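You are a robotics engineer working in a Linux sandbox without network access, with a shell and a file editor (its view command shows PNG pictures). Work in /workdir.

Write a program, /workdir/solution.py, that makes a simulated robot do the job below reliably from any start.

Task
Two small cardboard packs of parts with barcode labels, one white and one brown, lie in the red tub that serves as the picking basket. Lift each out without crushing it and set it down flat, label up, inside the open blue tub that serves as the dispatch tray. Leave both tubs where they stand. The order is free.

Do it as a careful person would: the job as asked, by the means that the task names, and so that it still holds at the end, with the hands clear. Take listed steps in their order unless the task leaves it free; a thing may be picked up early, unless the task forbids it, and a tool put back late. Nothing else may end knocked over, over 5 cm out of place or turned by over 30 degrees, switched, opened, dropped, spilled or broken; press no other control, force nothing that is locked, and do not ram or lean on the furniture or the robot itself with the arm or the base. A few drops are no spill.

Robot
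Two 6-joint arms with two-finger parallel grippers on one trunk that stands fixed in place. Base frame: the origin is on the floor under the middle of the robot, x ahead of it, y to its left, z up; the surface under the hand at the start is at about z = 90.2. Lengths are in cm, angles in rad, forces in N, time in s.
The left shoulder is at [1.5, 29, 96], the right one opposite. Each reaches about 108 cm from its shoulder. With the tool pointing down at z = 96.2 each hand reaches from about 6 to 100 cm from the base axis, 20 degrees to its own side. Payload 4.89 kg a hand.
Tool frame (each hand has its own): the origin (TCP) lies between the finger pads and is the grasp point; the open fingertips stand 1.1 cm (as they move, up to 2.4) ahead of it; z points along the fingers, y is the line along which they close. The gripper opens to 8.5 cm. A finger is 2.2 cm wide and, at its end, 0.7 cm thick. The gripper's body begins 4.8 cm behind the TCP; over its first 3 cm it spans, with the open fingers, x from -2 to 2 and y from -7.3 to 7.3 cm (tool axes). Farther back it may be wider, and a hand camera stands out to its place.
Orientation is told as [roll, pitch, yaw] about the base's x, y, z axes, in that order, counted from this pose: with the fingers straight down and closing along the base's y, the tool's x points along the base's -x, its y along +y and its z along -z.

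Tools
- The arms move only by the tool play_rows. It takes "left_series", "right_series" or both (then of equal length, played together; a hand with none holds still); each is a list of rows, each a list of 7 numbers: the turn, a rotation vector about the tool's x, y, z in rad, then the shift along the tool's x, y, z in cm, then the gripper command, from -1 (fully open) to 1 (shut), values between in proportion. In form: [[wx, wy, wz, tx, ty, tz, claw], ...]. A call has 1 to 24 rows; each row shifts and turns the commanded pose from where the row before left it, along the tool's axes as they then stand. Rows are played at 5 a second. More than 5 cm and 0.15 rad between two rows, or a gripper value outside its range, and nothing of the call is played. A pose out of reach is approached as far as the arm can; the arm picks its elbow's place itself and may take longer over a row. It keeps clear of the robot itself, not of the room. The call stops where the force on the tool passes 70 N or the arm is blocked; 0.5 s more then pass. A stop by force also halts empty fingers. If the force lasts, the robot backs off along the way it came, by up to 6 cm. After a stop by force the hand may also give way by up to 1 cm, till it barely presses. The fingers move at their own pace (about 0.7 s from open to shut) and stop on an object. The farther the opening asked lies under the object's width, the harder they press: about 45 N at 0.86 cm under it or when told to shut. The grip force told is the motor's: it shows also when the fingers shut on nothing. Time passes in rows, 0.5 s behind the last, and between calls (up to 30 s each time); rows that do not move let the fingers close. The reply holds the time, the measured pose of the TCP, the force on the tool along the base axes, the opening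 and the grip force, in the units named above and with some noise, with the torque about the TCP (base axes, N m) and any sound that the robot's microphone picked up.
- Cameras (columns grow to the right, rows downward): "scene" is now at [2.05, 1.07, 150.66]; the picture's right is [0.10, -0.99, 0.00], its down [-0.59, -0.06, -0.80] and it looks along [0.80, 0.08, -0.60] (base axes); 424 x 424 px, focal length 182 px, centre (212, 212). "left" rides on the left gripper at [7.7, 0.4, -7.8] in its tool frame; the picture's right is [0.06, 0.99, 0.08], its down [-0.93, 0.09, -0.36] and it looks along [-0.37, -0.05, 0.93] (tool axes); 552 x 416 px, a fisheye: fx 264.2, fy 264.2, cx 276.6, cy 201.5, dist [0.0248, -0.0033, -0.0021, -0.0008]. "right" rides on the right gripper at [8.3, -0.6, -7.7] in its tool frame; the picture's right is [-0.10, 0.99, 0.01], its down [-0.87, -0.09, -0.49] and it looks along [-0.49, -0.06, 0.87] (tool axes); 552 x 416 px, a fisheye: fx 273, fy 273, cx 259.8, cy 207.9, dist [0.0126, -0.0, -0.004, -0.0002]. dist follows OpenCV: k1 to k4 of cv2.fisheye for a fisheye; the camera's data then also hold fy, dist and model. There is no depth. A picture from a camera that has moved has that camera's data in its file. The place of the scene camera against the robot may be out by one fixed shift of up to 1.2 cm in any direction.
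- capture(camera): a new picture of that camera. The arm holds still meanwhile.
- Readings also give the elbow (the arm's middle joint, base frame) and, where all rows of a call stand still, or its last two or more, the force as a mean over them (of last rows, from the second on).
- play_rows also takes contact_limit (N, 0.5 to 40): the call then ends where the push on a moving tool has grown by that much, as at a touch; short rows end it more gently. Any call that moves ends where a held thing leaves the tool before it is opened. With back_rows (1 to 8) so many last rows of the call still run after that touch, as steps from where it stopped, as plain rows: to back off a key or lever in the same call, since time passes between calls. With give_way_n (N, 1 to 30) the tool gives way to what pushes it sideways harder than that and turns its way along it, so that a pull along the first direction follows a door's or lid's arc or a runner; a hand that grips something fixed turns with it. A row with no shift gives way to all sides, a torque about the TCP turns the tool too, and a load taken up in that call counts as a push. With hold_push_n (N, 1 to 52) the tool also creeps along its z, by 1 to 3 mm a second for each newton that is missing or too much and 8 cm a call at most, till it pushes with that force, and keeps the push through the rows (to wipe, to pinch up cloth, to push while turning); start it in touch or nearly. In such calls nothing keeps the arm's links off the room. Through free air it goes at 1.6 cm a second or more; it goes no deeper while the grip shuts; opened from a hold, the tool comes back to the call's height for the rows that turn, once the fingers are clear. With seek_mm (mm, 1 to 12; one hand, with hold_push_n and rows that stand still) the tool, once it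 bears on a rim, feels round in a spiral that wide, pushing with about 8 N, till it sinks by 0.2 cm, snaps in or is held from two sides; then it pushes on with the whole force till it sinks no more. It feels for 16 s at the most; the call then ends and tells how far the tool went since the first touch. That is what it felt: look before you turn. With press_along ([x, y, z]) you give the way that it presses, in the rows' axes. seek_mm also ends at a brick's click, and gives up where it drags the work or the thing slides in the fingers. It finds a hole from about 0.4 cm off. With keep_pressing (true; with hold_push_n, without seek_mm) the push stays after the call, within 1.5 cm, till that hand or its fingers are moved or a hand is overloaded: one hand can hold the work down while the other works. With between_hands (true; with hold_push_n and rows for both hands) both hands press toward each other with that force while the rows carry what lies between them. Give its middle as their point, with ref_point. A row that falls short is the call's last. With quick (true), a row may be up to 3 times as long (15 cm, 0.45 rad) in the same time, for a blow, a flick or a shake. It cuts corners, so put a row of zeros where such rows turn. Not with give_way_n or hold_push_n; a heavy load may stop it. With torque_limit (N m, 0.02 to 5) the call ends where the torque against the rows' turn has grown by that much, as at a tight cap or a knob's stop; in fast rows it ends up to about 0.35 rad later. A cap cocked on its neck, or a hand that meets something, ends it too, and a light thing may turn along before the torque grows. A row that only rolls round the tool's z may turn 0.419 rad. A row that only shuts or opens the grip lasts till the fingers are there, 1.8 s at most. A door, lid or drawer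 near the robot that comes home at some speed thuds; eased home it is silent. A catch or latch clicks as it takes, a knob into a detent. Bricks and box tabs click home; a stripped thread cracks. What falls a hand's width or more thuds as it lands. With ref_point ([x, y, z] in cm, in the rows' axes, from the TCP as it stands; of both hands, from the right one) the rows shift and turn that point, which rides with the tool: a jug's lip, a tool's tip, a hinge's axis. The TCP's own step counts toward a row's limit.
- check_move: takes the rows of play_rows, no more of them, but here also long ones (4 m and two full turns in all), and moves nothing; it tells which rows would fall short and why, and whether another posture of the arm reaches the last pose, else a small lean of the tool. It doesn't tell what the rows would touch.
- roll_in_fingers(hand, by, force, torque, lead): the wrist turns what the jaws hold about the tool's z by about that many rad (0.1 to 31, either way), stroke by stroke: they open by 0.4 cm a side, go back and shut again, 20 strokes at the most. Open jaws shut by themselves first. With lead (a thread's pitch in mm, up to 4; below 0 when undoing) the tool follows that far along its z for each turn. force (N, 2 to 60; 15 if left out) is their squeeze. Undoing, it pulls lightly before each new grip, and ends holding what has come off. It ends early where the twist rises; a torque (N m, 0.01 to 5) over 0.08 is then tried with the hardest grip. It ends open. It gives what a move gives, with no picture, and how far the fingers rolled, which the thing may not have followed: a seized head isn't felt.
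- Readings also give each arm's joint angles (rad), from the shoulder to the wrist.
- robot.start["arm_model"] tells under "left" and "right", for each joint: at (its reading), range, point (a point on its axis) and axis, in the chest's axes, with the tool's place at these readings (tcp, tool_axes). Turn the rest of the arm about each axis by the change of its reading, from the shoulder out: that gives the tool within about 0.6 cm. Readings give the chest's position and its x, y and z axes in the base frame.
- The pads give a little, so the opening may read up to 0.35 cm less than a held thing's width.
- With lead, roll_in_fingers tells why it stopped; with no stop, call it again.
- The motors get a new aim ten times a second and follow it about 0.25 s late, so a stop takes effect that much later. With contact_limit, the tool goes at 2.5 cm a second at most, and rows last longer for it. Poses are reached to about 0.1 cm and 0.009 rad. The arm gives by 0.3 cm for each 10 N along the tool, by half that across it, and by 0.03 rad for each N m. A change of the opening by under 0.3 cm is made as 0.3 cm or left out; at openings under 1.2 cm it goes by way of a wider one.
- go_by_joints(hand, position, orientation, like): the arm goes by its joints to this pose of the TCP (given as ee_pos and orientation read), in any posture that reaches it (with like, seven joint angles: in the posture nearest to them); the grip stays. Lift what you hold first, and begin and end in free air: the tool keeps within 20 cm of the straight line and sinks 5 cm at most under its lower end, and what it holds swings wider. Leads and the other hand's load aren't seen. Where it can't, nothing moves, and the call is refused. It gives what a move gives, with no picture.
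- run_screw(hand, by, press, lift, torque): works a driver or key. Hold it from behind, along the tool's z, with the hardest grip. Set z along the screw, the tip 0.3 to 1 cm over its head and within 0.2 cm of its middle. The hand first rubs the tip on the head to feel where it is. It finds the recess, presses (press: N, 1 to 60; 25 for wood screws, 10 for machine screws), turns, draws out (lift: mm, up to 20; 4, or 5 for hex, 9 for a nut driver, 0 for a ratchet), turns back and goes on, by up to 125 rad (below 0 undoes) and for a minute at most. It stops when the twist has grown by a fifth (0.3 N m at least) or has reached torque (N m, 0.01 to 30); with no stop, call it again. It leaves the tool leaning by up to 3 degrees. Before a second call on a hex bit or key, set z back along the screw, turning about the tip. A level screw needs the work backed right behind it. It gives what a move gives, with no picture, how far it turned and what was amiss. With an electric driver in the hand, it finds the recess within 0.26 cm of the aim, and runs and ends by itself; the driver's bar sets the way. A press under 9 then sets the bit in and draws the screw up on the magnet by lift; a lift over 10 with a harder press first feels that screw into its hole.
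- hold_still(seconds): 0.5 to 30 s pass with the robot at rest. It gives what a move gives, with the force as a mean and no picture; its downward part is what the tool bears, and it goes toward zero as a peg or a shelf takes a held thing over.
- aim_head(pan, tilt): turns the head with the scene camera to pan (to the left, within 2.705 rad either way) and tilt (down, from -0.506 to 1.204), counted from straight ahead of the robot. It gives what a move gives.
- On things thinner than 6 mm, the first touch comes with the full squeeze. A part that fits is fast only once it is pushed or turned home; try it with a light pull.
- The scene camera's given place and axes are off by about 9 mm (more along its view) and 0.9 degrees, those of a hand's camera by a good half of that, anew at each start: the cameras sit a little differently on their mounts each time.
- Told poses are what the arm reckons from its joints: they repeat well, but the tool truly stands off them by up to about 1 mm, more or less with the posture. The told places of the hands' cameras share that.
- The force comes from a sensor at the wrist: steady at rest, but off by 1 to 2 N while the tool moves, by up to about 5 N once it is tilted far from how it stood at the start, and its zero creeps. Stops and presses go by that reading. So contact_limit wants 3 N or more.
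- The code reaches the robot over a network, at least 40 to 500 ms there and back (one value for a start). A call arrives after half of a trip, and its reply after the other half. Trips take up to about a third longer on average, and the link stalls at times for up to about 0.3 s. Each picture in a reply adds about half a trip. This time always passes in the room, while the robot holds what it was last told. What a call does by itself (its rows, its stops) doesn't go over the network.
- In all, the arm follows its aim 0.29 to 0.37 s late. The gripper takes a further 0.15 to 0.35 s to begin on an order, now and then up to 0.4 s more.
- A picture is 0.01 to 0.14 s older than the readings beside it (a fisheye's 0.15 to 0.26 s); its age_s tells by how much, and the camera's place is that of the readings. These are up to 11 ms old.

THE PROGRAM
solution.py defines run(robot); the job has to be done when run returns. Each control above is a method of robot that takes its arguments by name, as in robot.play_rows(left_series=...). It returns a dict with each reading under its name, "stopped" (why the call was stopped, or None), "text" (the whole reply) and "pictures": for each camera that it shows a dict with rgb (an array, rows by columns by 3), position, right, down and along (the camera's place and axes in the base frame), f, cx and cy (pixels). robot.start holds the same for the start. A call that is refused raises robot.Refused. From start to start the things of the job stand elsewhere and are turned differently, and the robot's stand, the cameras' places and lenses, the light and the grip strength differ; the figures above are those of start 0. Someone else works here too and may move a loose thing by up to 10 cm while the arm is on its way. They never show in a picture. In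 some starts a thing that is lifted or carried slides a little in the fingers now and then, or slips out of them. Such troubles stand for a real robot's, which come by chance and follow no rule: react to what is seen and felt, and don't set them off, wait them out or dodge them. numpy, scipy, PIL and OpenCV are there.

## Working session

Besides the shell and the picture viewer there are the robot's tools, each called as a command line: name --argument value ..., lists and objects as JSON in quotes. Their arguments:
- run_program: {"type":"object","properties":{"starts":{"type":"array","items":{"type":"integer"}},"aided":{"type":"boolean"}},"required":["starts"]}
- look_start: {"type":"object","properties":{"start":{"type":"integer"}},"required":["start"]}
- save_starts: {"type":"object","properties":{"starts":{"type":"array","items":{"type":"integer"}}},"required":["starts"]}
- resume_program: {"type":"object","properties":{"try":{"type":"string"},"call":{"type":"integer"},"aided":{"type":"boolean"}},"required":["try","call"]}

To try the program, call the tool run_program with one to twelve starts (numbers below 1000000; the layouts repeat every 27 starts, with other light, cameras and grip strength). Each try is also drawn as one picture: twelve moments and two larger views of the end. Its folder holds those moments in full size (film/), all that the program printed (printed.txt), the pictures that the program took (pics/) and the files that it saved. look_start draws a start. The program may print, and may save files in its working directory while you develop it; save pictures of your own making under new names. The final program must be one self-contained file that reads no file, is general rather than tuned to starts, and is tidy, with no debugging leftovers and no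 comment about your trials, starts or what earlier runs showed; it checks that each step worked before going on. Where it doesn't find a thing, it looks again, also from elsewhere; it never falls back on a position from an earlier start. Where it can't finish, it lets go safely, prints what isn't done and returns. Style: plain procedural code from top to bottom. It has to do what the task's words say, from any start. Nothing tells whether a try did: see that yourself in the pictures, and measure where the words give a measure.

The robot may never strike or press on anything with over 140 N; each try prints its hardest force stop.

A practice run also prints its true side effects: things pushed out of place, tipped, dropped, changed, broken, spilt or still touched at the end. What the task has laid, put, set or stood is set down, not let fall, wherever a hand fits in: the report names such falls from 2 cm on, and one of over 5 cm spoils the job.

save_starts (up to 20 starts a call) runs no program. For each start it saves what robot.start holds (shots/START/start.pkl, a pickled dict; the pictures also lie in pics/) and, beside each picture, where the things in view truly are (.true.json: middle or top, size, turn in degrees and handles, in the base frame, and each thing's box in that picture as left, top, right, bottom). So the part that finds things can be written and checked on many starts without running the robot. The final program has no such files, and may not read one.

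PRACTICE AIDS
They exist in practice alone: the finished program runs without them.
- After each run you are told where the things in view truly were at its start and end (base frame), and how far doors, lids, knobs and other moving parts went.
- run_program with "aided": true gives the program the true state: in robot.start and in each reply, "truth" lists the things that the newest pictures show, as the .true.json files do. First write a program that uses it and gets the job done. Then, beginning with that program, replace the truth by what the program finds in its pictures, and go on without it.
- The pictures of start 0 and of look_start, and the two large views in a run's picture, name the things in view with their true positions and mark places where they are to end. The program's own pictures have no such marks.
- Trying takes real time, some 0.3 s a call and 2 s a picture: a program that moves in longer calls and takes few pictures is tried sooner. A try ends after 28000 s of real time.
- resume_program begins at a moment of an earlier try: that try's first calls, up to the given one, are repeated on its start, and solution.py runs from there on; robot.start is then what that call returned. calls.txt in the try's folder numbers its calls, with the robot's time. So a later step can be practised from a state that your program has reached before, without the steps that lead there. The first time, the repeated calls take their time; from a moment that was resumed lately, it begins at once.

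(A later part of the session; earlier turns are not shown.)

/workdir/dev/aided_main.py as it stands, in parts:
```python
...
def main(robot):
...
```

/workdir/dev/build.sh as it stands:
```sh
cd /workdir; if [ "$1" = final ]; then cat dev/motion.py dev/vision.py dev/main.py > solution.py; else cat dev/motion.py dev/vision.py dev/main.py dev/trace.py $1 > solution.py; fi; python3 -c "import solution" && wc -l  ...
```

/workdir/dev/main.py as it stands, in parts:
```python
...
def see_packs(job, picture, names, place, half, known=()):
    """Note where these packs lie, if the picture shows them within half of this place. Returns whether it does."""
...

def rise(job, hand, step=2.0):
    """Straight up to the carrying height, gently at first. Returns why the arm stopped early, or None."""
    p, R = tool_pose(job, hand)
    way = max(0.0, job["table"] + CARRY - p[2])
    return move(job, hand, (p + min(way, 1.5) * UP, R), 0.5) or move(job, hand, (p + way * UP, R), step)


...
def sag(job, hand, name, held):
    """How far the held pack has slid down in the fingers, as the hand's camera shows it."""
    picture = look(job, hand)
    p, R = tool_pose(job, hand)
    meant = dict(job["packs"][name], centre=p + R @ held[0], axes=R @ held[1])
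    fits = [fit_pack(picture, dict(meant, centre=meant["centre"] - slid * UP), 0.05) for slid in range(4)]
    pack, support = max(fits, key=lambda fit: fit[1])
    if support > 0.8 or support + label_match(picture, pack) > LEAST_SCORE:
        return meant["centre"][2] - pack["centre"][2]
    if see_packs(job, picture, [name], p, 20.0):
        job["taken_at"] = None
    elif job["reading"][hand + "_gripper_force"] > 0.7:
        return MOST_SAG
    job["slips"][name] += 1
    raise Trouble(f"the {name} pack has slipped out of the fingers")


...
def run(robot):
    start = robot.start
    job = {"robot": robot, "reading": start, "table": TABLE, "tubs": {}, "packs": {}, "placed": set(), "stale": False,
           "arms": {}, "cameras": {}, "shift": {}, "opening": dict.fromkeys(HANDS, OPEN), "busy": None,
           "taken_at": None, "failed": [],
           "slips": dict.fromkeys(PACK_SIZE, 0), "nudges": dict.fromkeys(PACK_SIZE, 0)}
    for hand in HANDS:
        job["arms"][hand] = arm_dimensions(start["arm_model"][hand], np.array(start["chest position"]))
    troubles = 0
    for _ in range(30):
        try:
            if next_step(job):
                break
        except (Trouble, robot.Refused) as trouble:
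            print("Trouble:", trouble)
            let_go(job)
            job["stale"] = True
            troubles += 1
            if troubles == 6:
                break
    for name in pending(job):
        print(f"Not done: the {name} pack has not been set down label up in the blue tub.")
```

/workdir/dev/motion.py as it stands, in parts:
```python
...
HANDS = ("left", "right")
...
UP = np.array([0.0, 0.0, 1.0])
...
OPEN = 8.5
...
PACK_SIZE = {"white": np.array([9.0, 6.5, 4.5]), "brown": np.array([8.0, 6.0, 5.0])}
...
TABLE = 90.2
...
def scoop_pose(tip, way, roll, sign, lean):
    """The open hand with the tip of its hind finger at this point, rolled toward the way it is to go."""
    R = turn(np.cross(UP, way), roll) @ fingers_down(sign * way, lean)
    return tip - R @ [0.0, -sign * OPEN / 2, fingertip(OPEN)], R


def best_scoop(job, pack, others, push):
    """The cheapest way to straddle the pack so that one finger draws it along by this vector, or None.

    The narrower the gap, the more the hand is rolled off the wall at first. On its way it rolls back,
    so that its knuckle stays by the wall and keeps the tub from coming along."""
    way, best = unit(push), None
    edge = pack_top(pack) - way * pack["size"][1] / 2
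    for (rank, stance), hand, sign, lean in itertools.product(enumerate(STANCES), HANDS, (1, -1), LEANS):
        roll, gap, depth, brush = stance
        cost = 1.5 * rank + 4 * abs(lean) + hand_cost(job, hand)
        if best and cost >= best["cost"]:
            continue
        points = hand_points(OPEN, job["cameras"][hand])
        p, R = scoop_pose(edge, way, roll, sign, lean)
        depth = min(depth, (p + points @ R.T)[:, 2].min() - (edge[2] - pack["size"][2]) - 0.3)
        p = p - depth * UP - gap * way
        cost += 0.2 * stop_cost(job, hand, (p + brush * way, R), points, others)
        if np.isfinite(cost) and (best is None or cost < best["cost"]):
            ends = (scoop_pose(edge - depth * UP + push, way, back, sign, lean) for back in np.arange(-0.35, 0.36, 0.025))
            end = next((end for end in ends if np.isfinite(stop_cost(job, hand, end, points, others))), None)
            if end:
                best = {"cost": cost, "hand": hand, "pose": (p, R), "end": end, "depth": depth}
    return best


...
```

```bash
cd /workdir && cat dev/vision.py; cat dev/trace.py
```

```text
def project(picture, points):
    """Pixel of each point; far outside the picture where the lens does not show it."""
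    d = points - picture["position"]
    x, y, z = d @ picture["right"], d @ picture["down"], d @ picture["along"]
    radius = np.maximum(np.hypot(x, y), 1e-9)
    angle = np.arctan2(radius, z)
    if picture.get("model") == "fisheye":
        scale = angle * np.polyval([*picture["dist"][::-1], 1.0], angle ** 2) / radius
    else:
        scale = 1 / np.maximum(z, 1e-3)
    pixel = np.stack([picture["cx"] + picture["f"] * scale * x,
                      picture["cy"] + picture.get("fy", picture["f"]) * scale * y], axis=-1)
    return np.where(angle[..., None] < 1.07, pixel, -1000.0)


def colours_at(picture, pixels):
    """Colours at a grid of pixels, NaN outside the picture."""
    if "smooth" not in picture:
        picture["smooth"] = cv2.GaussianBlur(picture["rgb"].astype(np.float32), (0, 0), 0.7) + 6
    return cv2.remap(picture["smooth"], pixels.astype(np.float32), None, cv2.INTER_LINEAR, borderValue=(np.nan,) * 3)


def tones(colours):
    """Brightness and two colour ratios, of which shadows change only the first."""
    return np.log(colours) @ np.array([[0.1, 1.0, 0.0], [0.1, -1.0, -1.0], [0.1, 0.0, 1.0]], np.float32)


def plane_points(centre, axes, half, per_cm):
    """A grid on the plane of the first two axes; columns run along the first."""
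    u, v = (np.arange(-round(h * per_cm), round(h * per_cm) + 1) / per_cm for h in half)
    return centre + u[None, :, None] * axes[:, 0] + v[:, None, None] * axes[:, 1]


def turned(image, yaw):
    """A square plan, resampled so that its columns run along this yaw."""
    middle = (image.shape[0] - 1) / 2
    matrix = cv2.getRotationMatrix2D((middle, middle), np.degrees(yaw), 1.0)
    return cv2.warpAffine(image, matrix, image.shape[1::-1], borderValue=(np.nan,) * 3)


def outline_scores(plan, half, per_cm):
    """For each place of a plan, how clearly a rectangle's four sides show round it (0 to 1)."""
    down, across = (np.linalg.norm(g, axis=-1) * per_cm for g in np.gradient(plan, axis=(0, 1)))
    total = 0.0
    for axis, step in ((1, across - down), (0, down - across)):
        strength = np.nan_to_num(np.clip(step, 0, None) / (np.abs(step) + 0.05 * per_cm), nan=0.2)
        length = int(1.6 * half[axis] * per_cm) | 1
        side = cv2.blur(strength.astype(np.float32), (1, length) if axis else (length, 1))
        side = cv2.dilate(side, np.ones((3, 3)))
        reach = round(half[1 - axis] * per_cm)
        total = total + np.sqrt(np.roll(side, reach, axis).clip(0)) + np.sqrt(np.roll(side, -reach, axis).clip(0))
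    return (total / 4) ** 2


def tub_colour(colours, name):
    """How well colours suit the red or the blue tub (0 to 1)."""
    tone = tones(colours)
    red, blue = tone[..., 1], tone[..., 2]
    if name == "blue":
        return np.clip((blue - red) / 0.5 - 0.5, 0, 1)
    return np.clip(red / 0.15 - 1, 0, 1) * np.clip(1.5 + blue / np.maximum(red, 0.1), 0.2, 1)


def search_tub(pictures, name, table):
    """Rough poses of this tub, the likeliest first, from its rim and its colour in several pictures."""
    per_cm, half = 2.0, 90.0
    centre = np.array([55.0, 0.0, table + RIM_EDGE])
    points = plane_points(centre, np.eye(3), (half, half), per_cm)
    plans = [colours_at(picture, project(picture, points)) for picture in pictures]
    shade = np.array([tub_colour(plan, name) for plan in plans])
    shade = (np.nansum(shade, axis=0) / np.isfinite(shade).sum(axis=0).clip(1)).astype(np.float32)
    shade[np.hypot(points[..., 0], points[..., 1]) > 108] = 0
    plans = [tones(plan) for plan in plans]
    peaks = []
    for yaw in np.arange(45) * np.pi / 45:
        outline = np.mean([outline_scores(turned(plan, yaw), TUB_RIM, per_cm) for plan in plans], axis=0)
        score = outline * cv2.blur(np.nan_to_num(turned(shade, yaw)), tuple((2 * per_cm * TUB_MOUTH).astype(int)))
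        row, column = np.unravel_index(np.argmax(score), score.shape)
        place = centre + turn(UP, yaw) @ [column / per_cm - half, row / per_cm - half, -RIM_EDGE]
        peaks.append((score[row, column], np.array([*place, yaw])))
    peaks.sort(key=lambda peak: -peak[0])
    guesses = []
    for score, tub in peaks:
        if score >= 0.8 * peaks[0][0] and all(np.linalg.norm(tub[:2] - other[:2]) > 10 for other in guesses):
            guesses.append(tub)
    return guesses[:2]


def find_borders(picture, pixels, normal, reach):
    """Where the thing ends along each outward normal, in pixels, and how clear that is (0 to 1).

    The colours just inside and outside the expected outline tell the thing from its background."""
    offsets = np.arange(-2 * reach - 4, 2 * reach + 4.1, max(0.5, reach / 8))
    grid = pixels[:, :, None] + offsets[:, None] * normal[:, None, None]
    profile = colours_at(picture, grid.reshape(-1, len(offsets), 2)).reshape(*grid.shape[:3], 3).mean(axis=1)
    valid = np.isfinite(profile[..., 0])
    profile = np.nan_to_num(profile, nan=1.0)
    tone = tones(profile) / 0.07
    likeness = []
    for side in (-1, 1):
        known = tone[valid & (side * offsets > 0.5 * reach + 1)][::3]
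        distance = cdist(tone.reshape(-1, 3), known, "sqeuclidean")
        likeness.append(((1 + distance / 4) ** -3).sum(axis=1).reshape(valid.shape) / max(len(known), 1) + 1e-9)
    inside = np.where(valid, likeness[0] / (likeness[0] + likeness[1]), 0.5)
    gap = offsets[:, None] - offsets
    step = np.sign(gap) * np.exp(-0.5 * (gap / (1.5 + 0.5 * reach)) ** 2)
    drop = -2 * (inside - 0.5) @ step / np.abs(step).sum(axis=0).max()
    peak = np.argmax(drop * np.exp(-0.5 * (offsets / reach / 1.5) ** 2), axis=1)
    contrast = np.linalg.norm(np.gradient(profile, axis=1), axis=-1) * np.abs(np.gradient(inside, axis=1)) ** 0.5
    mass = (np.abs(gap[peak]) < 2.1) * contrast ** 2 + 1e-12 * (gap[peak] == 0)
    seen = valid[:, np.abs(offsets) < reach].all(axis=1)
    return mass @ offsets / mass.sum(axis=1) - BLOOM, seen * np.clip(2 * drop[np.arange(len(peak)), peak], 0, 1), seen


def fit_outline(picture, outline_of, centre, axes, slack, windows):
    """Move a model till its outline lies on that in the picture.

    outline_of(eye) gives short straight pieces in the model's frame, for a camera at eye.
    slack tells how far the first guess may be off: three shifts and three turns, along the base axes.
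    Returns the pose and the share of the outline that the picture bears out."""
    change, prior = np.zeros(6), 1 / np.square(slack)

    def pose(change):
        return centre + change[:3], turn(change[3:], 1.0) @ axes

    def placed(points, change):
        p, R = pose(change)
        return p + points @ R.T

    for window in windows:
        p, R = pose(change)
        pieces = outline_of((picture["position"] - p) @ R)
        points = pieces[:, :1] + np.linspace(0, 1, 9)[:, None] * (pieces[:, 1:] - pieces[:, :1])
        pixels = project(picture, placed(points, change))
        middle = placed(points.mean(axis=(0, 1)), change)
        normal = (pixels[:, -1] - pixels[:, 0]) @ [[0, 1], [-1, 0]]
        normal *= np.sign(((pixels[:, 4] - project(picture, middle)) * normal).sum(axis=1, keepdims=True))
        normal /= np.linalg.norm(normal, axis=1, keepdims=True) + 1e-9
        reach = np.clip(window * picture["f"] / np.linalg.norm(middle - picture["position"]), 2.0, 30.0)
        offset, clear, seen = find_borders(picture, pixels, normal, reach)

        def misses(change):
            return ((project(picture, placed(points[:, 4], change)) - pixels[:, 4]) * normal).sum(axis=1) - offset

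        for spread in (2 * reach, reach, reach / 2):
            miss = misses(change)
            slope = np.column_stack([(misses(change + 1e-4 * e) - miss) / 1e-4 for e in np.eye(6)])
            weight = clear / (1 + (miss / spread) ** 2) ** 2 / spread ** 2
            change -= np.linalg.solve(slope.T @ (weight[:, None] * slope) + np.diag(prior),
                                      slope.T @ (weight * miss) + prior * change)
    support = np.sum(clear / (1 + (misses(change) / reach) ** 2)) / max(seen.sum(), 0.6 * len(seen))
    return *pose(change), support


def chain(points):
    """The straight pieces between neighbouring points."""
    return np.stack([points[:-1], points[1:]], axis=1)


def rim_outline(_eye):
    """The outer edge of a tub's rim, which bows out at its +x end."""
    x, y = np.linspace(-13, 13, 11), np.linspace(-8, 8, 7)
    lines = [(x, TUB_RIM[1]), (x, -TUB_RIM[1]), (-TUB_RIM[0], y), (TUB_RIM[0] + 1.1 - (y / 8.5) ** 2, y)]
    return np.vstack([chain(np.column_stack(np.broadcast_arrays(u, v, RIM_EDGE))) for u, v in lines])


def fit_tub(picture, tub):
    """The tub's pose from its rim in one picture, and how well the rim shows there."""
    best, table = (tub, 0.0), tub[2]
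    for windows in ((2.5, 2.0, 1.5, 1.0, 0.5, 0.25), (2.0, 1.0, 0.5, 0.25), (1.0, 0.5, 0.25)):
        x, y, _, yaw = best[0]
        for flip in (0.0, np.pi):
            centre, axes, support = fit_outline(picture, rim_outline, np.array([x, y, table]), turn(UP, yaw + flip),
                                                [3, 3, 1, 0.003, 0.003, 0.2], windows)
            if support > best[1]:
                best = np.array([*centre[:2], table, np.arctan2(axes[1, 0], axes[0, 0])]), support
    return best


def measure_tub(picture, name, guess):
    """The tub's pose (x, y, z of its foot and its yaw) if rim and colour bear it out, else None."""
    tub, support = fit_tub(picture, guess)
    if support < 0.8:
        found = fit_tub(picture, search_tub([picture], name, guess[2])[0])
        tub, support = max((tub, support), found, key=lambda fit: fit[1])
    mouth = plane_points(tub[:3] + UP * RIM_EDGE, turn(UP, tub[3]), TUB_MOUTH, 1.0)
    colour = np.median(np.nan_to_num(tub_colour(colours_at(picture, project(picture, mouth)), name)))
    return tub if support > 0.7 and colour > 0.15 else None


def box_outline(size, eye):
    """The edges that part a box's seen faces from its hidden ones."""
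    pieces = []
    for along, (a, b) in enumerate(((1, 2), (0, 2), (0, 1))):
        for side_a, side_b in itertools.product((-1, 1), repeat=2):
            if (side_a * eye[a] > size[a] / 2) != (side_b * eye[b] > size[b] / 2):
                points = np.zeros((int(size[along] / 1.3) + 1, 3))
                points[:, along] = np.linspace(-0.44, 0.44, len(points))
                points[:, a], points[:, b] = side_a / 2, side_b / 2
                pieces.append(chain(points * size))
    return np.vstack(pieces)


def label_outline(size):
    """The edges of the label on a pack's top."""
    run = np.linspace(-0.36, 0.36, 6)
    lines = [(run, LABEL_HALF), (run, -LABEL_HALF), (LABEL_HALF, run), (-LABEL_HALF, run)]
    return np.vstack([chain(np.column_stack(np.broadcast_arrays(u, v, 0.5)) * size) for u, v in lines])


def label_pattern(size):
    """The light and dark of a pack's label: title, barcode and number."""
    points = plane_points(np.zeros(3), np.eye(3), LABEL_HALF * size[:2], LABEL_PER_CM) / size
    pattern = 0.0
    for half, low, high, ink in ((0.365, 0.19, 0.335, 0.45), (0.34, -0.243, 0.1, 0.7), (0.13, -0.39, -0.266, 0.3)):
        along = (half - np.abs(points[..., 0])) * size[0]
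        across = np.minimum(points[..., 1] - low, high - points[..., 1]) * size[1]
        pattern = pattern - ink * np.clip(0.5 + 2.5 * along, 0, 1) * np.clip(0.5 + 2.5 * across, 0, 1)
    return (pattern - pattern.mean()).astype(np.float32)


def print_plan(picture, centre, axes, half):
    """A straightened view of a plane, whatever the light: how dark the print is, and which way its stripes run."""
    colours = colours_at(picture, project(picture, plane_points(centre, axes, half, 2 * LABEL_PER_CM)))
    light = np.nan_to_num(colours.min(axis=-1), nan=6.0)
    soft = cv2.GaussianBlur(light, (0, 0), 1.2)
    ink = soft / cv2.morphologyEx(soft, cv2.MORPH_CLOSE, np.ones((int(5.2 * LABEL_PER_CM) | 1,) * 2)) - 1
    down, across = np.gradient(np.log(light + 10))
    stripes = cv2.blur(np.dstack([across ** 2 - down ** 2, 2 * across * down, across ** 2 + down ** 2]), (5, 5))
    return np.dstack([ink, stripes[..., :2] / (stripes[..., 2:] + 0.03 ** 2)])[::2, ::2].astype(np.float32)


def label_scores(plan, size, yaw):
    """How well a label that runs along the columns matches at each place of a plan turned by this yaw (up to 1)."""
    plan, pattern = np.nan_to_num(plan), label_pattern(size)
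    ink, window = cv2.blur(plan[..., 0], (3, 1)), pattern.shape[::-1]
    spread = cv2.blur(ink ** 2, window) - cv2.blur(ink, window) ** 2
    layout = cv2.filter2D(ink, -1, pattern) / pattern.size / pattern.std() / np.sqrt(spread + 0.08 ** 2)
    barcode = (pattern < 0.9 * pattern.min()).astype(np.float32)
    stripes = cv2.filter2D(plan[..., 1] * np.cos(2 * yaw) + plan[..., 2] * np.sin(2 * yaw), -1, barcode / barcode.sum())
    return layout.clip(0) * np.sqrt(np.clip(0.25 + 0.75 * stripes, 0, 1))


def search_labels(picture, centre, half):
    """Likely middles and axes of labels that lie level near this centre, the best first."""
    plan = print_plan(picture, centre, np.eye(3), (half, half))
    peaks, poses = [], []
    for yaw in np.arange(72) * np.pi / 36:
        view = turned(plan, yaw)
        scores = np.maximum(*(label_scores(view, size, yaw) for size in PACK_SIZE.values()))
        for _ in range(2):
            _, score, _, place = cv2.minMaxLoc(scores)
            cv2.circle(scores, place, 4 * LABEL_PER_CM, 0.0, -1)
            axes = turn(UP, yaw)
            peaks.append((score, centre + axes[:, :2] @ (np.array(place) / LABEL_PER_CM - half), axes))
    for score, middle, axes in sorted(peaks, key=lambda peak: -peak[0]):
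        if score > 0.2 and all(np.linalg.norm(middle - other) > 3 for other, _ in poses):
            poses.append((middle, axes))
    return poses[:6]


def label_match(picture, pack):
    """How well the label shows on the pack's top, either way round (up to 1)."""
    plan = print_plan(picture, pack_top(pack), pack["axes"], (6, 6))
    middle = slice(len(plan) // 2 - 1, len(plan) // 2 + 2)
    return max(label_scores(view, pack["size"], 0.0)[middle, middle].max() for view in (plan, plan[::-1, ::-1]))


def card_tint(picture, pack):
    """How much browner than the label the card round it is; NaN where much of it is out of the picture."""
    edge, tints = label_outline(pack["size"] * [1, 1, 0]) @ pack["axes"].T, []
    for scale in (1.13, 0.93):
        tone = tones(colours_at(picture, project(picture, pack_top(pack) + scale * edge)))
        tints.append(tone[..., 1] - tone[..., 2])
    steps = tints[0] - tints[1]
    return np.nanmedian(steps) if np.isfinite(steps).mean() > 0.5 else np.nan


def fit_pack(picture, pack, tilt_slack=0.003, windows=(0.6, 0.4, 0.2, 0.1)):
    """The pack's pose from the outline of its white part in one picture, and how well that shows there."""
    def outline(eye):
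        return label_outline(pack["size"]) if pack["name"] == "brown" else box_outline(0.977 * pack["size"], eye)

    slack = [1, 1, 1, tilt_slack, tilt_slack, 0.1]
    centre, axes, support = fit_outline(picture, outline, pack["centre"], pack["axes"], slack, windows)
    return dict(pack, centre=centre, axes=axes), support


def pack_at(picture, name, top, axes):
    """This pack, fitted to a label near top, with a score; None if outline, print or colour speak against it."""
    size, best = PACK_SIZE[name], None
    for along in (0.0, 1.1, -1.1, 2.2, -2.2):
        guess = {"name": name, "size": size, "centre": top - UP * size[2] / 2 + along * axes[:, 0], "axes": axes}
        pack, support = fit_pack(picture, guess)
        tint = card_tint(picture, pack)
        if support > 0.65 and (tint > 0.2 if name == "brown" else abs(tint) < 0.2):
            label = label_match(picture, pack)
            score = support + label - 0.03 * (pack_top(pack)[2] - top[2]) ** 2
            if label > 0.2 and score > (best["score"] if best else LEAST_SCORE):
                best = dict(pack, score=score)
    return best and fit_pack(picture, best, windows=(0.3, 0.2, 0.1))[0]


def measure_packs(picture, foot, half, known=()):
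    """The packs that lie label up within half of this point of the floor, their distances judged by their sizes."""
    found = {}
    labels = search_labels(picture, foot + UP * LABEL_HEIGHT, half)
    for top, axes in labels + [(pack_top(pack), pack["axes"]) for pack in known]:
        fits = filter(None, (pack_at(picture, name, top, axes) for name in PACK_SIZE))
        pack = max(fits, key=lambda fit: fit["score"], default=None)
        if pack and (pack["name"] not in found or pack["score"] > found[pack["name"]]["score"]):
            found[pack["name"]] = pack
    return found


# ---- development only: logging ----
import pickle, sys, time
LOG, DETAIL = [], []
_NAMES = {"cup hooks box": "white", "o-rings box": "brown"}
_JOB = {}
def _fmt(x):
    if isinstance(x, np.ndarray): return str(np.round(x, 2).tolist())
    if isinstance(x, dict):
        if "rgb" in x: return "pic"
        if "robot" in x: return ""
        if "centre" in x: return f"{x['name']}@{_fmt(x['centre'])} yaw {np.degrees(np.arctan2(x['axes'][1,0], x['axes'][0,0])):.1f} up {_fmt(x['axes'][2])}"
        if "spot" in x: return f"plan {x.get('name')} c={x['cost']:.1f} {x['hand']} {_fmt(x['pose'])} spot {_fmt(x['spot'][0])}"
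        if "pose" in x: return f"{x['hand']} c={x['cost']:.1f} p={_fmt(x['pose'][0])} z={_fmt(x['pose'][1][:,2])} end {_fmt(x.get('end'))}"
        return "{..}"
    if isinstance(x, tuple): return "(" + ",".join(_fmt(v[:, 2] if getattr(v, 'shape', 0) == (3, 3) else v) for v in x) + ")"
    if isinstance(x, list): return "[" + ",".join(_fmt(v) for v in x) + "]"
    if isinstance(x, float): return f"{x:.2f}"
    return str(x)[:110]
def _trace(name, extra=None):
    f = globals()[name]
    def g(*a, **k):
        if a and isinstance(a[0], dict) and "robot" in a[0]: _JOB["job"] = a[0]
        try:
            r = f(*a, **k)
        except Trouble as e:
            DETAIL.append(f"   {name} raised {e}"); raise
        j = _JOB["job"]
        DETAIL.append(f"{j['reading']['t']:6.1f} {name}({' '.join(_fmt(v) for v in a)}) -> {_fmt(r)} {extra(j, a, r) if extra else ''}")
        return r
    globals()[name] = g
def _hand(j, a, r):
    rd, h = j["reading"], a[1]
    return f"| {rd[h+'_ee_pos']} F={rd[h+'_contact_force']} T={rd[h+'_wrist_torque']} w={rd[h+'_gripper_width']} g={rd[h+'_gripper_force']}"
def _look(j, a, r):
    tr = j["reading"].get("truth") or _JOB.get("truth") or []
    tr = _JOB.get("truth") or []
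    LOG.append({"tag": sys._getframe(2).f_code.co_name, "cam": a[1], "pic": {k: v for k, v in r.items() if k != "smooth"}, "truth": tr, "table": j["table"],
                "tubs": dict(j["tubs"]), "reading": {k: v for k, v in j["reading"].items() if k not in ("truth", "pictures", "text")}})
    return f"#{len(LOG)-1} " + " ".join(f"{_NAMES.get(t['name'], 'tub')}{t['centre']}/{t['yaw']}/{t['tilt']}" for t in tr if t["name"] in _NAMES or t["name"] == "storage tub")
for _n in ("plan_move", "plan_nudge", "sag", "still_there", "hover", "transfer", "nudge", "lower", "let_go"): _trace(_n)
_trace("look", _look); _trace("move", _hand); _trace("set_opening", _hand); _trace("travel", _hand)
_trace("look_into", lambda j, a, r: _fmt(j["tubs"].get(a[2])))
_trace("calibrate", lambda j, a, r: f"table {j['table']:.2f} shift {_fmt(j['shift'][a[1]])}")
_trace("measure_packs", lambda j, a, r: " ; ".join(_fmt(v) + " s=%.2f" % v["score"] for v in r.values()))
_run = run
class _Proxy:
    def __init__(s, r): s._r = r
    def __getattr__(s, n): return getattr(s._r, n)
    def capture(s, **k):
        r = s._r.capture(**k); _JOB["truth"] = r.get("truth"); return r
def run(robot):
    try:
        _run(_Proxy(robot))
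    finally:
        for k in range(0, min(len(LOG), 80), 40):
            pickle.dump(LOG[k:k + 40], open("log.pkl" if k == 0 else f"log{k}.pkl", "wb"))
        open("detail.txt", "w").write("\n".join(DETAIL))
```

```bash
cd /workdir && python3 - <<'E'
import re
m=open('dev/main.py').read()
m=m.replace('''    if see_packs(job, picture, [name], p, 20.0):
        job["taken_at"] = None''','''    if see_packs(job, picture, [name], p, 20.0) and job["packs"][name]["flat"]:
        job["taken_at"] = None''')
m=m.replace('''def rise(job, hand, step=2.0):''','''def rise(job, hand):''').replace("(p + way * UP, R), step)","(p + way * UP, R), 2.0)")
m=m.replace('''    job = {"robot": robot, "reading": start, "table": TABLE, "tubs": {}, "packs": {}, "placed": set(), "stale": False,
           "arms": {}, "cameras": {}, "shift": {}, "opening": dict.fromkeys(HANDS, OPEN), "busy": None,
           "taken_at": None, "failed": [],
           "slips": dict.fromkeys(PACK_SIZE, 0), "nudges": dict.fromkeys(PACK_SIZE, 0)}
''','''    job = {"robot": robot, "reading": start, "arms": {}, "cameras": {}, "shift": {},
           "busy": None, "opening": dict.fromkeys(HANDS, OPEN), "taken_at": None,
           "table": TABLE, "tubs": {}, "packs": {}, "placed": set(), "stale": False,
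           "failed": [], "slips": dict.fromkeys(PACK_SIZE, 0), "nudges": dict.fromkeys(PACK_SIZE, 0)}
''')
open('dev/main.py','w').write(m)
s=open('dev/motion.py').read()
s=s.replace('''            ends = (scoop_pose(edge - depth * UP + push, way, back, sign, lean) for back in np.arange(-0.35, 0.36, 0.025))
''','''            tip = edge - depth * UP + push
            ends = (scoop_pose(tip, way, back, sign, lean) for back in np.arange(-0.35, 0.36, 0.025))
''')
open('dev/motion.py','w').write(s)
E
sh dev/build.sh; awk 'length>120' dev/motion.py dev/vision.py dev/main.py; ls; cat dev/summ.py
```

```text
1106 solution.py
dev
pics
runs
shots
solution.py
start0
import sys,re,glob,pickle
from lib import *
for d in sorted(glob.glob(f'/workdir/runs/{sys.argv[1]}_*'),key=lambda s:int(s.split('start')[-1])):
    try: T=open(d+'/detail.txt').read()
    except Exception: print(d,'no detail'); continue
    L=load(d)
    tz=[t['foot_top_z'][0] for e in L for t in e['truth'] if t['name']=='storage tub']
    cal=re.findall(r'calibrate\( (\w).*table ([\d.]+) shift (.*)',T)
    s=d.split('/')[-1]+' '+' '.join(f'{h} dz={float(z)-(tz[0] if tz else 0):.2f} {sh}' for h,z,sh in cal)
    grips=[]
    for m in re.finditer(r'set_opening\( \w+ ([\d.]+)\) -> ([\d.]+)',T):
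        w=float(m[1])
        if 6.2<w<6.5 and float(m[2])>0.5 or w<6.0: grips.append(f'{m[1]}:{m[2][:3]}')
    s+=' grips '+' '.join(grips)+f" moved={T.count('still_there')and len(re.findall(r'still_there.*-> False',T))} nudges={T.count(' nudge(')} looks={len(L)}"
    print(s)
    for l in open(d+'/printed.txt').read().splitlines(): print('     ',l[:200])
```

run_program --starts '[39,57,108,109,110,111,112,113,114,115,116,117]' --aided true

```text
start 39: the program ran to its end; ended at 196 s after 114 calls; force stops 0; side effects: none; picture: runs/024_start39/film.png
truly, at the start (base frame, cm): o-rings box middle [47.7, 25.0, 91.9], turned -78.0 degrees; tub blue top [57.1, -18.6, 89.4], turned 105.0 degrees; cup hooks box middle [50.3, 13.3, 91.7], turned -78.0 degrees; storage tub middle [57.0, -18.1, 96.2], turned 105.0 degrees; storage tub middle [49.1, 18.7, 96.2], turned -78.0 degrees
truly, at the end (base frame, cm): o-rings box middle [55.6, -12.8, 91.9], turned -75.0 degrees; tub blue top [57.1, -18.6, 89.4], turned 105.0 degrees; cup hooks box middle [58.9, -24.7, 91.7], turned -75.0 degrees; storage tub middle [57.0, -18.1, 96.2], turned 105.0 degrees

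start 57: the program ran to its end; ended at 185 s after 96 calls; force stops 0; side effects: none; picture: runs/024_start57/film.png
truly, at the start (base frame, cm): o-rings box middle [51.3, -4.9, 92.0], turned 100.0 degrees; tub blue top [42.3, 65.5, 89.5], turned 156.0 degrees; cup hooks box middle [49.2, 6.9, 91.8], turned 100.0 degrees; storage tub middle [50.2, 1.5, 96.3], turned 100.0 degrees; storage tub middle [41.8, 65.7, 96.3], turned 156.0 degrees
truly, at the end (base frame, cm): o-rings box middle [47.9, 63.1, 92.0], turned 156.0 degrees; tub blue top [42.3, 65.5, 89.5], turned 156.0 degrees; cup hooks box middle [36.9, 68.1, 91.8], turned 156.0 degrees; storage tub middle [41.8, 65.7, 96.3], turned 156.0 degrees; kraft paper roll middle [63.5, -49.2, 101.2], turned 122.0 degrees

start 108: the program ran to its end; ended at 188 s after 104 calls; force stops 0; side effects: none; picture: runs/024_start108/film.png
truly, at the start (base frame, cm): o-rings box middle [56.0, -28.0, 93.0], turned 81.0 degrees; tub blue top [66.1, 22.9, 90.5], turned -28.0 degrees; cup hooks box middle [57.8, -16.1, 92.7], turned 81.0 degrees; storage tub middle [57.0, -21.6, 97.2], turned 81.0 degrees; storage tub middle [66.6, 22.6, 97.2], turned -28.0 degrees
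truly, at the end (base frame, cm): o-rings box middle [60.9, 25.8, 93.0], turned -28.0 degrees; tub blue top [66.1, 22.9, 90.5], turned -28.0 degrees; cup hooks box middle [71.5, 20.2, 92.7], turned -28.0 degrees; storage tub middle [66.6, 22.6, 97.2], turned -28.0 degrees; kraft paper roll middle [52.4, -73.6, 102.2], turned 116.0 degrees

start 109: the program ran to its end; ended at 283 s after 128 calls; force stops 0; side effects: none; picture: runs/024_start109/film.png
truly, at the start (base frame, cm): o-rings box middle [64.8, 42.1, 93.0], turned 112.0 degrees; tub blue top [52.5, -6.5, 90.5], turned 105.0 degrees; cup hooks box middle [60.4, 53.3, 92.7], turned 112.0 degrees; storage tub middle [52.3, -6.0, 97.2], turned 105.0 degrees; storage tub middle [62.4, 48.1, 97.2], turned 112.0 degrees
truly, at the end (base frame, cm): o-rings box middle [54.0, -12.3, 93.0], turned 104.0 degrees; tub blue top [52.5, -6.5, 90.5], turned 105.0 degrees; cup hooks box middle [51.1, -0.5, 92.7], turned 104.0 degrees; storage tub middle [52.3, -6.0, 97.2], turned 105.0 degrees; kraft paper roll middle [56.2, -64.0, 102.2], turned 94.0 degrees

start 110: the program ran to its end; ended at 179 s after 101 calls; force stops 0; side effects: none; picture: runs/024_start110/film.png
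truly, at the start (base frame, cm): o-rings box middle [64.7, -10.6, 92.4], turned 106.0 degrees; tub blue top [50.0, 37.5, 89.9], turned 77.0 degrees; cup hooks box middle [61.4, 1.0, 92.1], turned 106.0 degrees; storage tub middle [62.9, -4.3, 96.6], turned 106.0 degrees; storage tub middle [50.1, 37.9, 96.6], turned 77.0 degrees; kraft paper roll middle [70.2, -62.0, 101.6], turned 78.0 degrees
truly, at the end (base frame, cm): o-rings box middle [48.6, 31.8, 92.4], turned 77.0 degrees; tub blue top [50.0, 37.5, 89.9], turned 77.0 degrees; cup hooks box middle [51.3, 43.0, 92.1], turned 77.0 degrees; storage tub middle [50.1, 37.9, 96.6], turned 77.0 degrees; kraft paper roll middle [70.2, -62.0, 101.6], turned 78.0 degrees

start 111: the program ran to its end; ended at 187 s after 98 calls; force stops 0; side effects: none; picture: runs/024_start111/film.png
truly, at the start (base frame, cm): o-rings box middle [51.3, -4.9, 92.0], turned 100.0 degrees; cup hooks box middle [49.2, 6.9, 91.8], turned 100.0 degrees; storage tub middle [50.2, 1.5, 96.3], turned 100.0 degrees; storage tub middle [41.8, 65.7, 96.3], turned 156.0 degrees
truly, at the end (base frame, cm): o-rings box middle [47.8, 62.9, 92.0], turned 156.0 degrees; tub blue top [42.3, 65.5, 89.5], turned 156.0 degrees; cup hooks box middle [37.2, 68.0, 91.8], turned 155.0 degrees; storage tub middle [41.8, 65.7, 96.3], turned 156.0 degrees; kraft paper roll middle [63.5, -49.2, 101.2], turned 122.0 degrees

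start 112: the program ran to its end; ended at 176 s after 96 calls; force stops 0; side effects: none; picture: runs/024_start112/film.png
truly, at the start (base frame, cm): o-rings box middle [61.0, -22.9, 93.1], turned 104.0 degrees; tub blue top [53.2, 42.8, 90.6], turned 124.0 degrees; cup hooks box middle [58.2, -11.2, 92.9], turned 104.0 degrees; storage tub middle [52.9, 43.2, 97.4], turned 124.0 degrees; storage tub middle [59.5, -16.5, 97.4], turned 104.0 degrees
truly, at the end (base frame, cm): o-rings box middle [56.9, 37.6, 93.1], turned 124.0 degrees; tub blue top [53.2, 42.8, 90.6], turned 124.0 degrees; cup hooks box middle [50.2, 47.8, 92.9], turned 124.0 degrees; storage tub middle [52.9, 43.2, 97.4], turned 124.0 degrees; kraft paper roll middle [66.8, -66.8, 102.3], turned 128.0 degrees

start 113: the program ran to its end; ended at 264 s after 142 calls; force stops 0; side effects: none; picture: runs/024_start113/film.png
truly, at the start (base frame, cm): o-rings box middle [56.1, -2.8, 93.4], turned 85.0 degrees; tub blue top [66.9, 59.7, 90.9], turned -16.0 degrees; cup hooks box middle [57.2, 9.1, 93.1], turned 85.0 degrees; storage tub middle [56.7, 3.6, 97.6], turned 85.0 degrees; storage tub middle [67.4, 59.6, 97.6], turned -16.0 degrees
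truly, at the end (base frame, cm): o-rings box middle [72.9, 58.2, 93.4], turned 164.0 degrees; tub blue top [66.9, 59.7, 90.9], turned -16.0 degrees; cup hooks box middle [61.4, 61.5, 93.1], turned 164.0 degrees; storage tub middle [67.4, 59.6, 97.6], turned -16.0 degrees; kraft paper roll middle [70.9, -50.4, 102.6], turned 79.0 degrees

start 114: the program ran to its end; ended at 233 s after 128 calls; force stops 0; side effects: none; picture: runs/024_start114/film.png
truly, at the start (base frame, cm): o-rings box middle [47.6, -31.6, 92.3], turned 78.0 degrees; tub blue top [48.2, 8.7, 89.8], turned 21.0 degrees; cup hooks box middle [50.0, -19.9, 92.1], turned 78.0 degrees; storage tub middle [48.7, 8.9, 96.6], turned 21.0 degrees; storage tub middle [48.9, -25.3, 96.6], turned 78.0 degrees
truly, at the end (base frame, cm): o-rings box middle [42.7, 6.7, 92.3], turned -160.0 degrees; tub blue top [48.2, 8.7, 89.8], turned 21.0 degrees; cup hooks box middle [53.5, 10.6, 92.1], turned 20.0 degrees; storage tub middle [48.7, 8.9, 96.6], turned 21.0 degrees; storage tub middle [48.9, -25.3, 96.6], turned 78.0 degrees

start 115: the program ran to its end; ended at 215 s after 96 calls; force stops 0; side effects: none; picture: runs/024_start115/film.png
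truly, at the start (base frame, cm): o-rings box middle [58.6, -21.0, 93.7], turned 78.0 degrees; tub blue top [48.9, 41.3, 91.2], turned -43.0 degrees; cup hooks box middle [61.0, -9.2, 93.4], turned 78.0 degrees; storage tub middle [49.3, 41.0, 97.9], turned -43.0 degrees; storage tub middle [59.9, -14.6, 97.9], turned 78.0 degrees; twine offcut middle [82.6, 47.9, 91.1]; twine length middle [79.2, 72.9, 91.1]
truly, at the end (base frame, cm): o-rings box middle [44.7, 45.4, 93.7], turned -43.0 degrees; tub blue top [48.9, 41.3, 91.2], turned -43.0 degrees; cup hooks box middle [53.5, 37.4, 93.4], turned -43.0 degrees; storage tub middle [49.3, 41.0, 97.9], turned -43.0 degrees

start 116: the program ran to its end; ended at 217 s after 99 calls; force stops 0; side effects: none; picture: runs/024_start116/film.png
truly, at the start (base frame, cm): o-rings box middle [53.8, 43.7, 92.8], turned -33.0 degrees; tub blue top [60.8, -25.2, 90.3], turned -79.0 degrees; cup hooks box middle [63.9, 37.2, 92.5], turned -33.0 degrees; storage tub middle [59.3, 40.2, 97.0], turned -33.0 degrees; storage tub middle [60.9, -25.7, 97.0], turned -79.0 degrees; twine offcut middle [92.7, 28.4, 90.2]
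truly, at the end (base frame, cm): o-rings box middle [62.1, -31.2, 92.8], turned 101.0 degrees; tub blue top [60.8, -25.2, 90.3], turned -79.0 degrees; cup hooks box middle [59.8, -19.6, 92.5], turned 101.0 degrees; storage tub middle [60.9, -25.7, 97.0], turned -79.0 degrees

start 117: the program ran to its end; ended at 233 s after 107 calls; force stops 0; side effects: none; picture: runs/024_start117/film.png
truly, at the start (base frame, cm): o-rings box middle [51.6, 38.4, 92.9], turned 25.0 degrees; tub blue top [47.5, -4.6, 90.4], turned 108.0 degrees; cup hooks box middle [62.5, 43.5, 92.6], turned 25.0 degrees; storage tub middle [47.4, -4.1, 97.1], turned 108.0 degrees; storage tub middle [57.5, 41.2, 97.1], turned 25.0 degrees
truly, at the end (base frame, cm): o-rings box middle [49.4, -10.3, 92.9], turned 108.0 degrees; tub blue top [47.5, -4.6, 90.4], turned 108.0 degrees; cup hooks box middle [45.8, 0.9, 92.6], turned 108.0 degrees; storage tub middle [47.4, -4.1, 97.1], turned 108.0 degrees; kraft paper roll middle [51.0, -54.5, 102.1], turned 58.0 degrees
```

```bash
cd /workdir/dev && python3 summ.py 024; grep -h "sag(" ../runs/024_*/detail.txt | cut -c1-30,90-200 | awk '{print $NF}' | tr '\n' ' '
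```

```text
024_start39 r dz=0.08 [-0.07, 0.29, 0.59] grips 5.92:1.4 5.91:1.6 5.90:2.1 6.42:1.2 6.41:1.9 6.40:2.2 moved=1 nudges=0 looks=26
024_start57 l dz=0.15 [0.6, 0.8, 0.49] grips 6.42:3.7 5.92:2.5 moved=0 nudges=0 looks=23
024_start108 l dz=-0.04 [0.5, -0.67, 0.36] grips 6.42:2.0 5.92:0.9 5.91:0.4 5.90:0.8 5.89:0.8 5.88:2.4 moved=0 nudges=0 looks=23
024_start109 l dz=-0.04 [0.38, 0.27, 0.35] grips 6.42:2.1 5.92:1.3 5.91:1.6 5.90:0.8 5.89:3.3 moved=1 nudges=1 looks=30
024_start110 l dz=-0.05 [0.05, 0.22, -0.4] grips 6.42:2.1 5.92:1.4 5.91:1.1 5.90:4.3 moved=0 nudges=0 looks=23
024_start111 l dz=-0.03 [-0.32, -0.34, -0.18] grips 6.42:3.3 5.92:0.5 5.91:4.3 moved=0 nudges=0 looks=23
024_start112 l dz=0.06 [-0.24, 0.06, -0.07] grips 6.42:3.2 5.92:2.5 moved=0 nudges=0 looks=23
024_start113 l dz=-0.13 [-0.29, 0.41, -0.35] grips 5.92:1.0 5.91:0.3 5.90:1.8 5.89:0.8 5.88:1.8 5.87:0.9 5.86:1.8 5.85:2.3 6.42:1.1 6.40:1.5 6.39:0.7 6.38:2.6 moved=1 nudges=1 looks=30
024_start114 r dz=0.12 [-0.08, -0.06, 0.64] grips 6.42:2.9 5.92:1.8 5.91:0.5 5.90:3.3 moved=1 nudges=1 looks=30
024_start115 l dz=-0.04 [0.43, 0.44, -0.31] grips 6.42:2.7 5.92:2.7 moved=0 nudges=0 looks=23
024_start116 l dz=0.14 [-0.54, 1.13, 0.64] grips 6.42:3.1 5.92:2.3 moved=0 nudges=0 looks=23
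024_start117 l dz=-0.17 [-0.04, 0.53, -0.66] grips 6.42:1.7 6.41:1.4 6.40:3.2 5.92:1.4 5.91:0.9 5.90:0.2 5.89:2.7 moved=0 nudges=0 looks=23
([0.02, ([0.02, ([-0.02 ([-0.02 ([0.33, ([0.33, ([0.0, ([0.0, ([-0.14 ([-0.14 ([-0.06 ([-0.06 ([-0.03 ([-0.03 ([-0.0, ([-0.0, ([0.03, ([0.03, ([0.1, ([0.1, ([-0.01 ([-0.01 ([0.01, ([0.01, ([-0.0 ([-0.0 ([-0.0 ([-0.0 ([-0.12 ([-0.12 ([-0.03 ([-0.03 ([0.04, ([0.04, ([-0.18 ([-0.18 ([-0.1, ([-0.1, ([-0.03 ([-0.03 ([0.05 ([0.05 ([-0.0 ([-0.0 ([-0.02 ([-0.02 ([0.04, ([0.04, 
```

View /workdir/runs/024_start113/film.png

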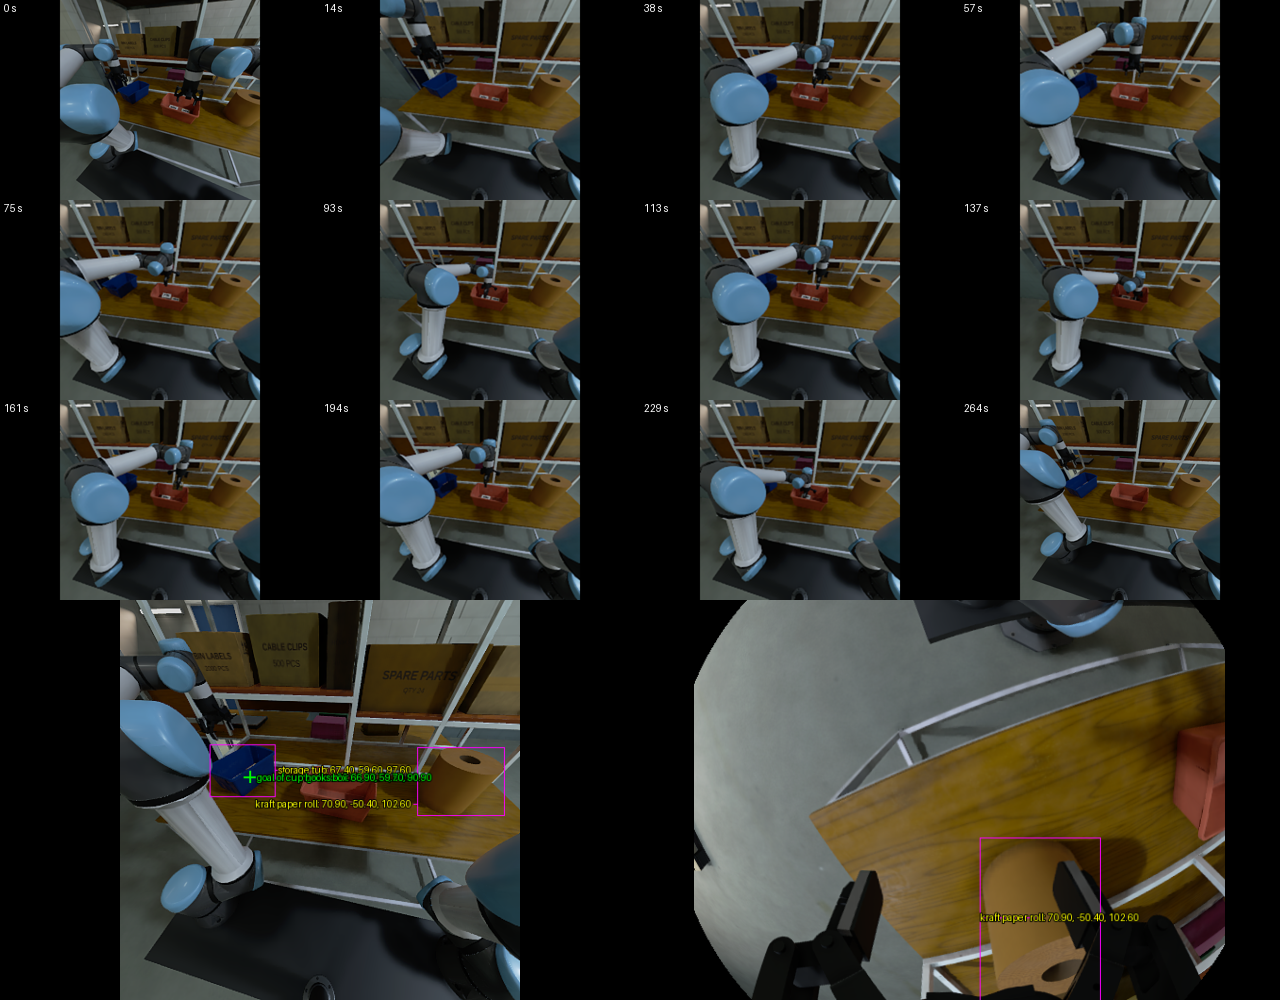

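```bash
cd /workdir/dev && for b in 022 023 024; do for d in ../runs/${b}_*; do echo -n "$(basename $d): "; grep -h " sag" $d/detail.txt | sed 's/.*-> //' | tr '\n' ' '; echo; done; done; grep -l "slipped" ../runs/*/printed.txt; cat exp_shove.py; cat exp_offs.py
```

```text
022_start33: -0.07  -0.06  0.01  -0.13  
022_start34: -0.22  -0.56  -0.12  -0.42  
022_start35: 0.09  -0.04  0.13  0.08  
022_start36: 0.04  -0.03  0.12  -0.11  
022_start37: 0.11  -0.01  0.12  0.09  
022_start38: -0.01  -0.09  0.07  0.04  
022_start54: 0.02  -0.02  0.11  0.11  
022_start55: -0.02  -0.15  0.09  0.01  
022_start56: 0.09  -0.14  0.13  -0.03  
022_start57: 
022_start58: -0.05  -0.18  0.03  -0.09  
022_start59: -0.05  -0.16  0.07  -0.01  
023_start39: 0.15  0.02  0.22  3.00  
023_start40: -0.08  -0.17  -0.02  -0.17  
023_start57: 0.01  -0.02  0.13  0.01  
023_start60: 0.18  0.15  0.39  0.30  
023_start61: -0.09  -0.25  -0.03  -0.17  
023_start62: -0.09  -0.13  0.03  -0.07  
023_start81: -0.02  -0.23  0.08  -0.11  
023_start82: 0.02  -0.12  0.06  -0.21  
023_start83: -0.03  -0.16  0.11  0.09  
023_start84: -0.08  -0.24  0.05  -0.19  
023_start85: 0.16  0.05  0.07  -0.04  
023_start86: -0.03  -0.17  -0.17  -0.19  
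024_start108: 0.03  -0.25  0.03  -0.02  
024_start109: -0.00  -0.07  0.13  0.14  
024_start110: -0.11  -0.12  -0.03  -0.02  
024_start111: -0.13  -0.22  -0.04  -0.12  
024_start112: 0.15  0.05  0.16  0.07  
024_start113: 0.19  0.02  0.08  -0.06  
024_start114: -0.14  -0.23  -0.05  -0.06  
024_start115: -0.14  -0.20  -0.08  -0.07  
024_start116: -0.01  -0.00  0.09  -0.08  
024_start117: -0.05  -0.15  0.06  -0.09  
024_start39: 0.20  3.00  0.19  -0.04  
024_start57: 0.02  -0.04  0.15  0.09  

_look_round = look_round
def look_round(job):
    _look_round(job)
    tub = job["tubs"]["red"]
    print("offsets", {n: in_tub_frame(tub, p["centre"])[:2].round(1).tolist() for n, p in job["packs"].items() if tub_holding(job, p["centre"]) == "red"}, "tub", tub[:2].round(1).tolist())
    if _JOB.get("shoved") or not job["shift"]: return
    _JOB["shoved"] = 1
    rng = np.random.default_rng(); hand = job["busy"]
    for name, pack in list(job["packs"].items()):
        side = rng.choice([-1, 1]); w = pack["size"][1]
        gap = rng.choice(GAPS)
        way = side * turn(UP, tub[3])[:, 1]
        y = way * rng.choice([1, -1])
        R = np.column_stack([np.cross(y, -UP), y, -UP])
        if R[:, 0] @ (tub[:3] - pack["centre"]) < 0: R = R @ turn(UP, np.pi)
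        if abs(twist_of(job["arms"][hand], pack["centre"], R)) > TWIST: continue
        R0 = turn(np.cross(UP, way), 0.2) @ R
        p = pack["centre"] - way * (w / 2 + 1.0); p[2] = job["table"] + 4.0
        go(job, hand, (p + 19 * UP, R0)); set_opening(job, hand, 0.0)
        move(job, hand, (p, R0), 2.0)
        now = side * in_tub_frame(tub, pack["centre"])[1]
        goal = 8.7 - w / 2 - gap
        move(job, hand, (p + way * (goal - now - 0.45), R), 0.4)
        move(job, hand, (tool_pose(job, hand)[0] - way * 0.5, R), 0.4)
        rise(job, hand); set_opening(job, hand, OPEN)
        print("shoved", name, "gap", gap)
    look_round(job)
GAPS = [0.6, 0.9, 1.2]
_nudge = nudge
def nudge(job, plan):
    _nudge(job, plan)
    print("nudged", plan["name"], round(plan["cost"], 1), plan["pose"][1][:, 2].round(2), "depth", round(plan["depth"], 2))

_look_round = look_round
def look_round(job):
    _look_round(job)
    tub = job["tubs"]["red"]
    print("offsets", {n: in_tub_frame(tub, p["centre"])[:2].round(1).tolist() for n, p in job["packs"].items() if tub_holding(job, p["centre"]) == "red"}, "tub", tub[[0, 1, 3]].round(2).tolist())
_nudge = nudge
def nudge(job, plan):
    _nudge(job, plan)
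    print("nudged", plan["name"], round(plan["cost"], 1), plan["pose"][1][:, 2].round(2), plan["end"][1][:, 2].round(2), "depth", round(plan["depth"], 2), "\n   ", DETAIL[-5][:75] + DETAIL[-5].split("|")[-1], DETAIL[-4].split("->")[1][:20])
```

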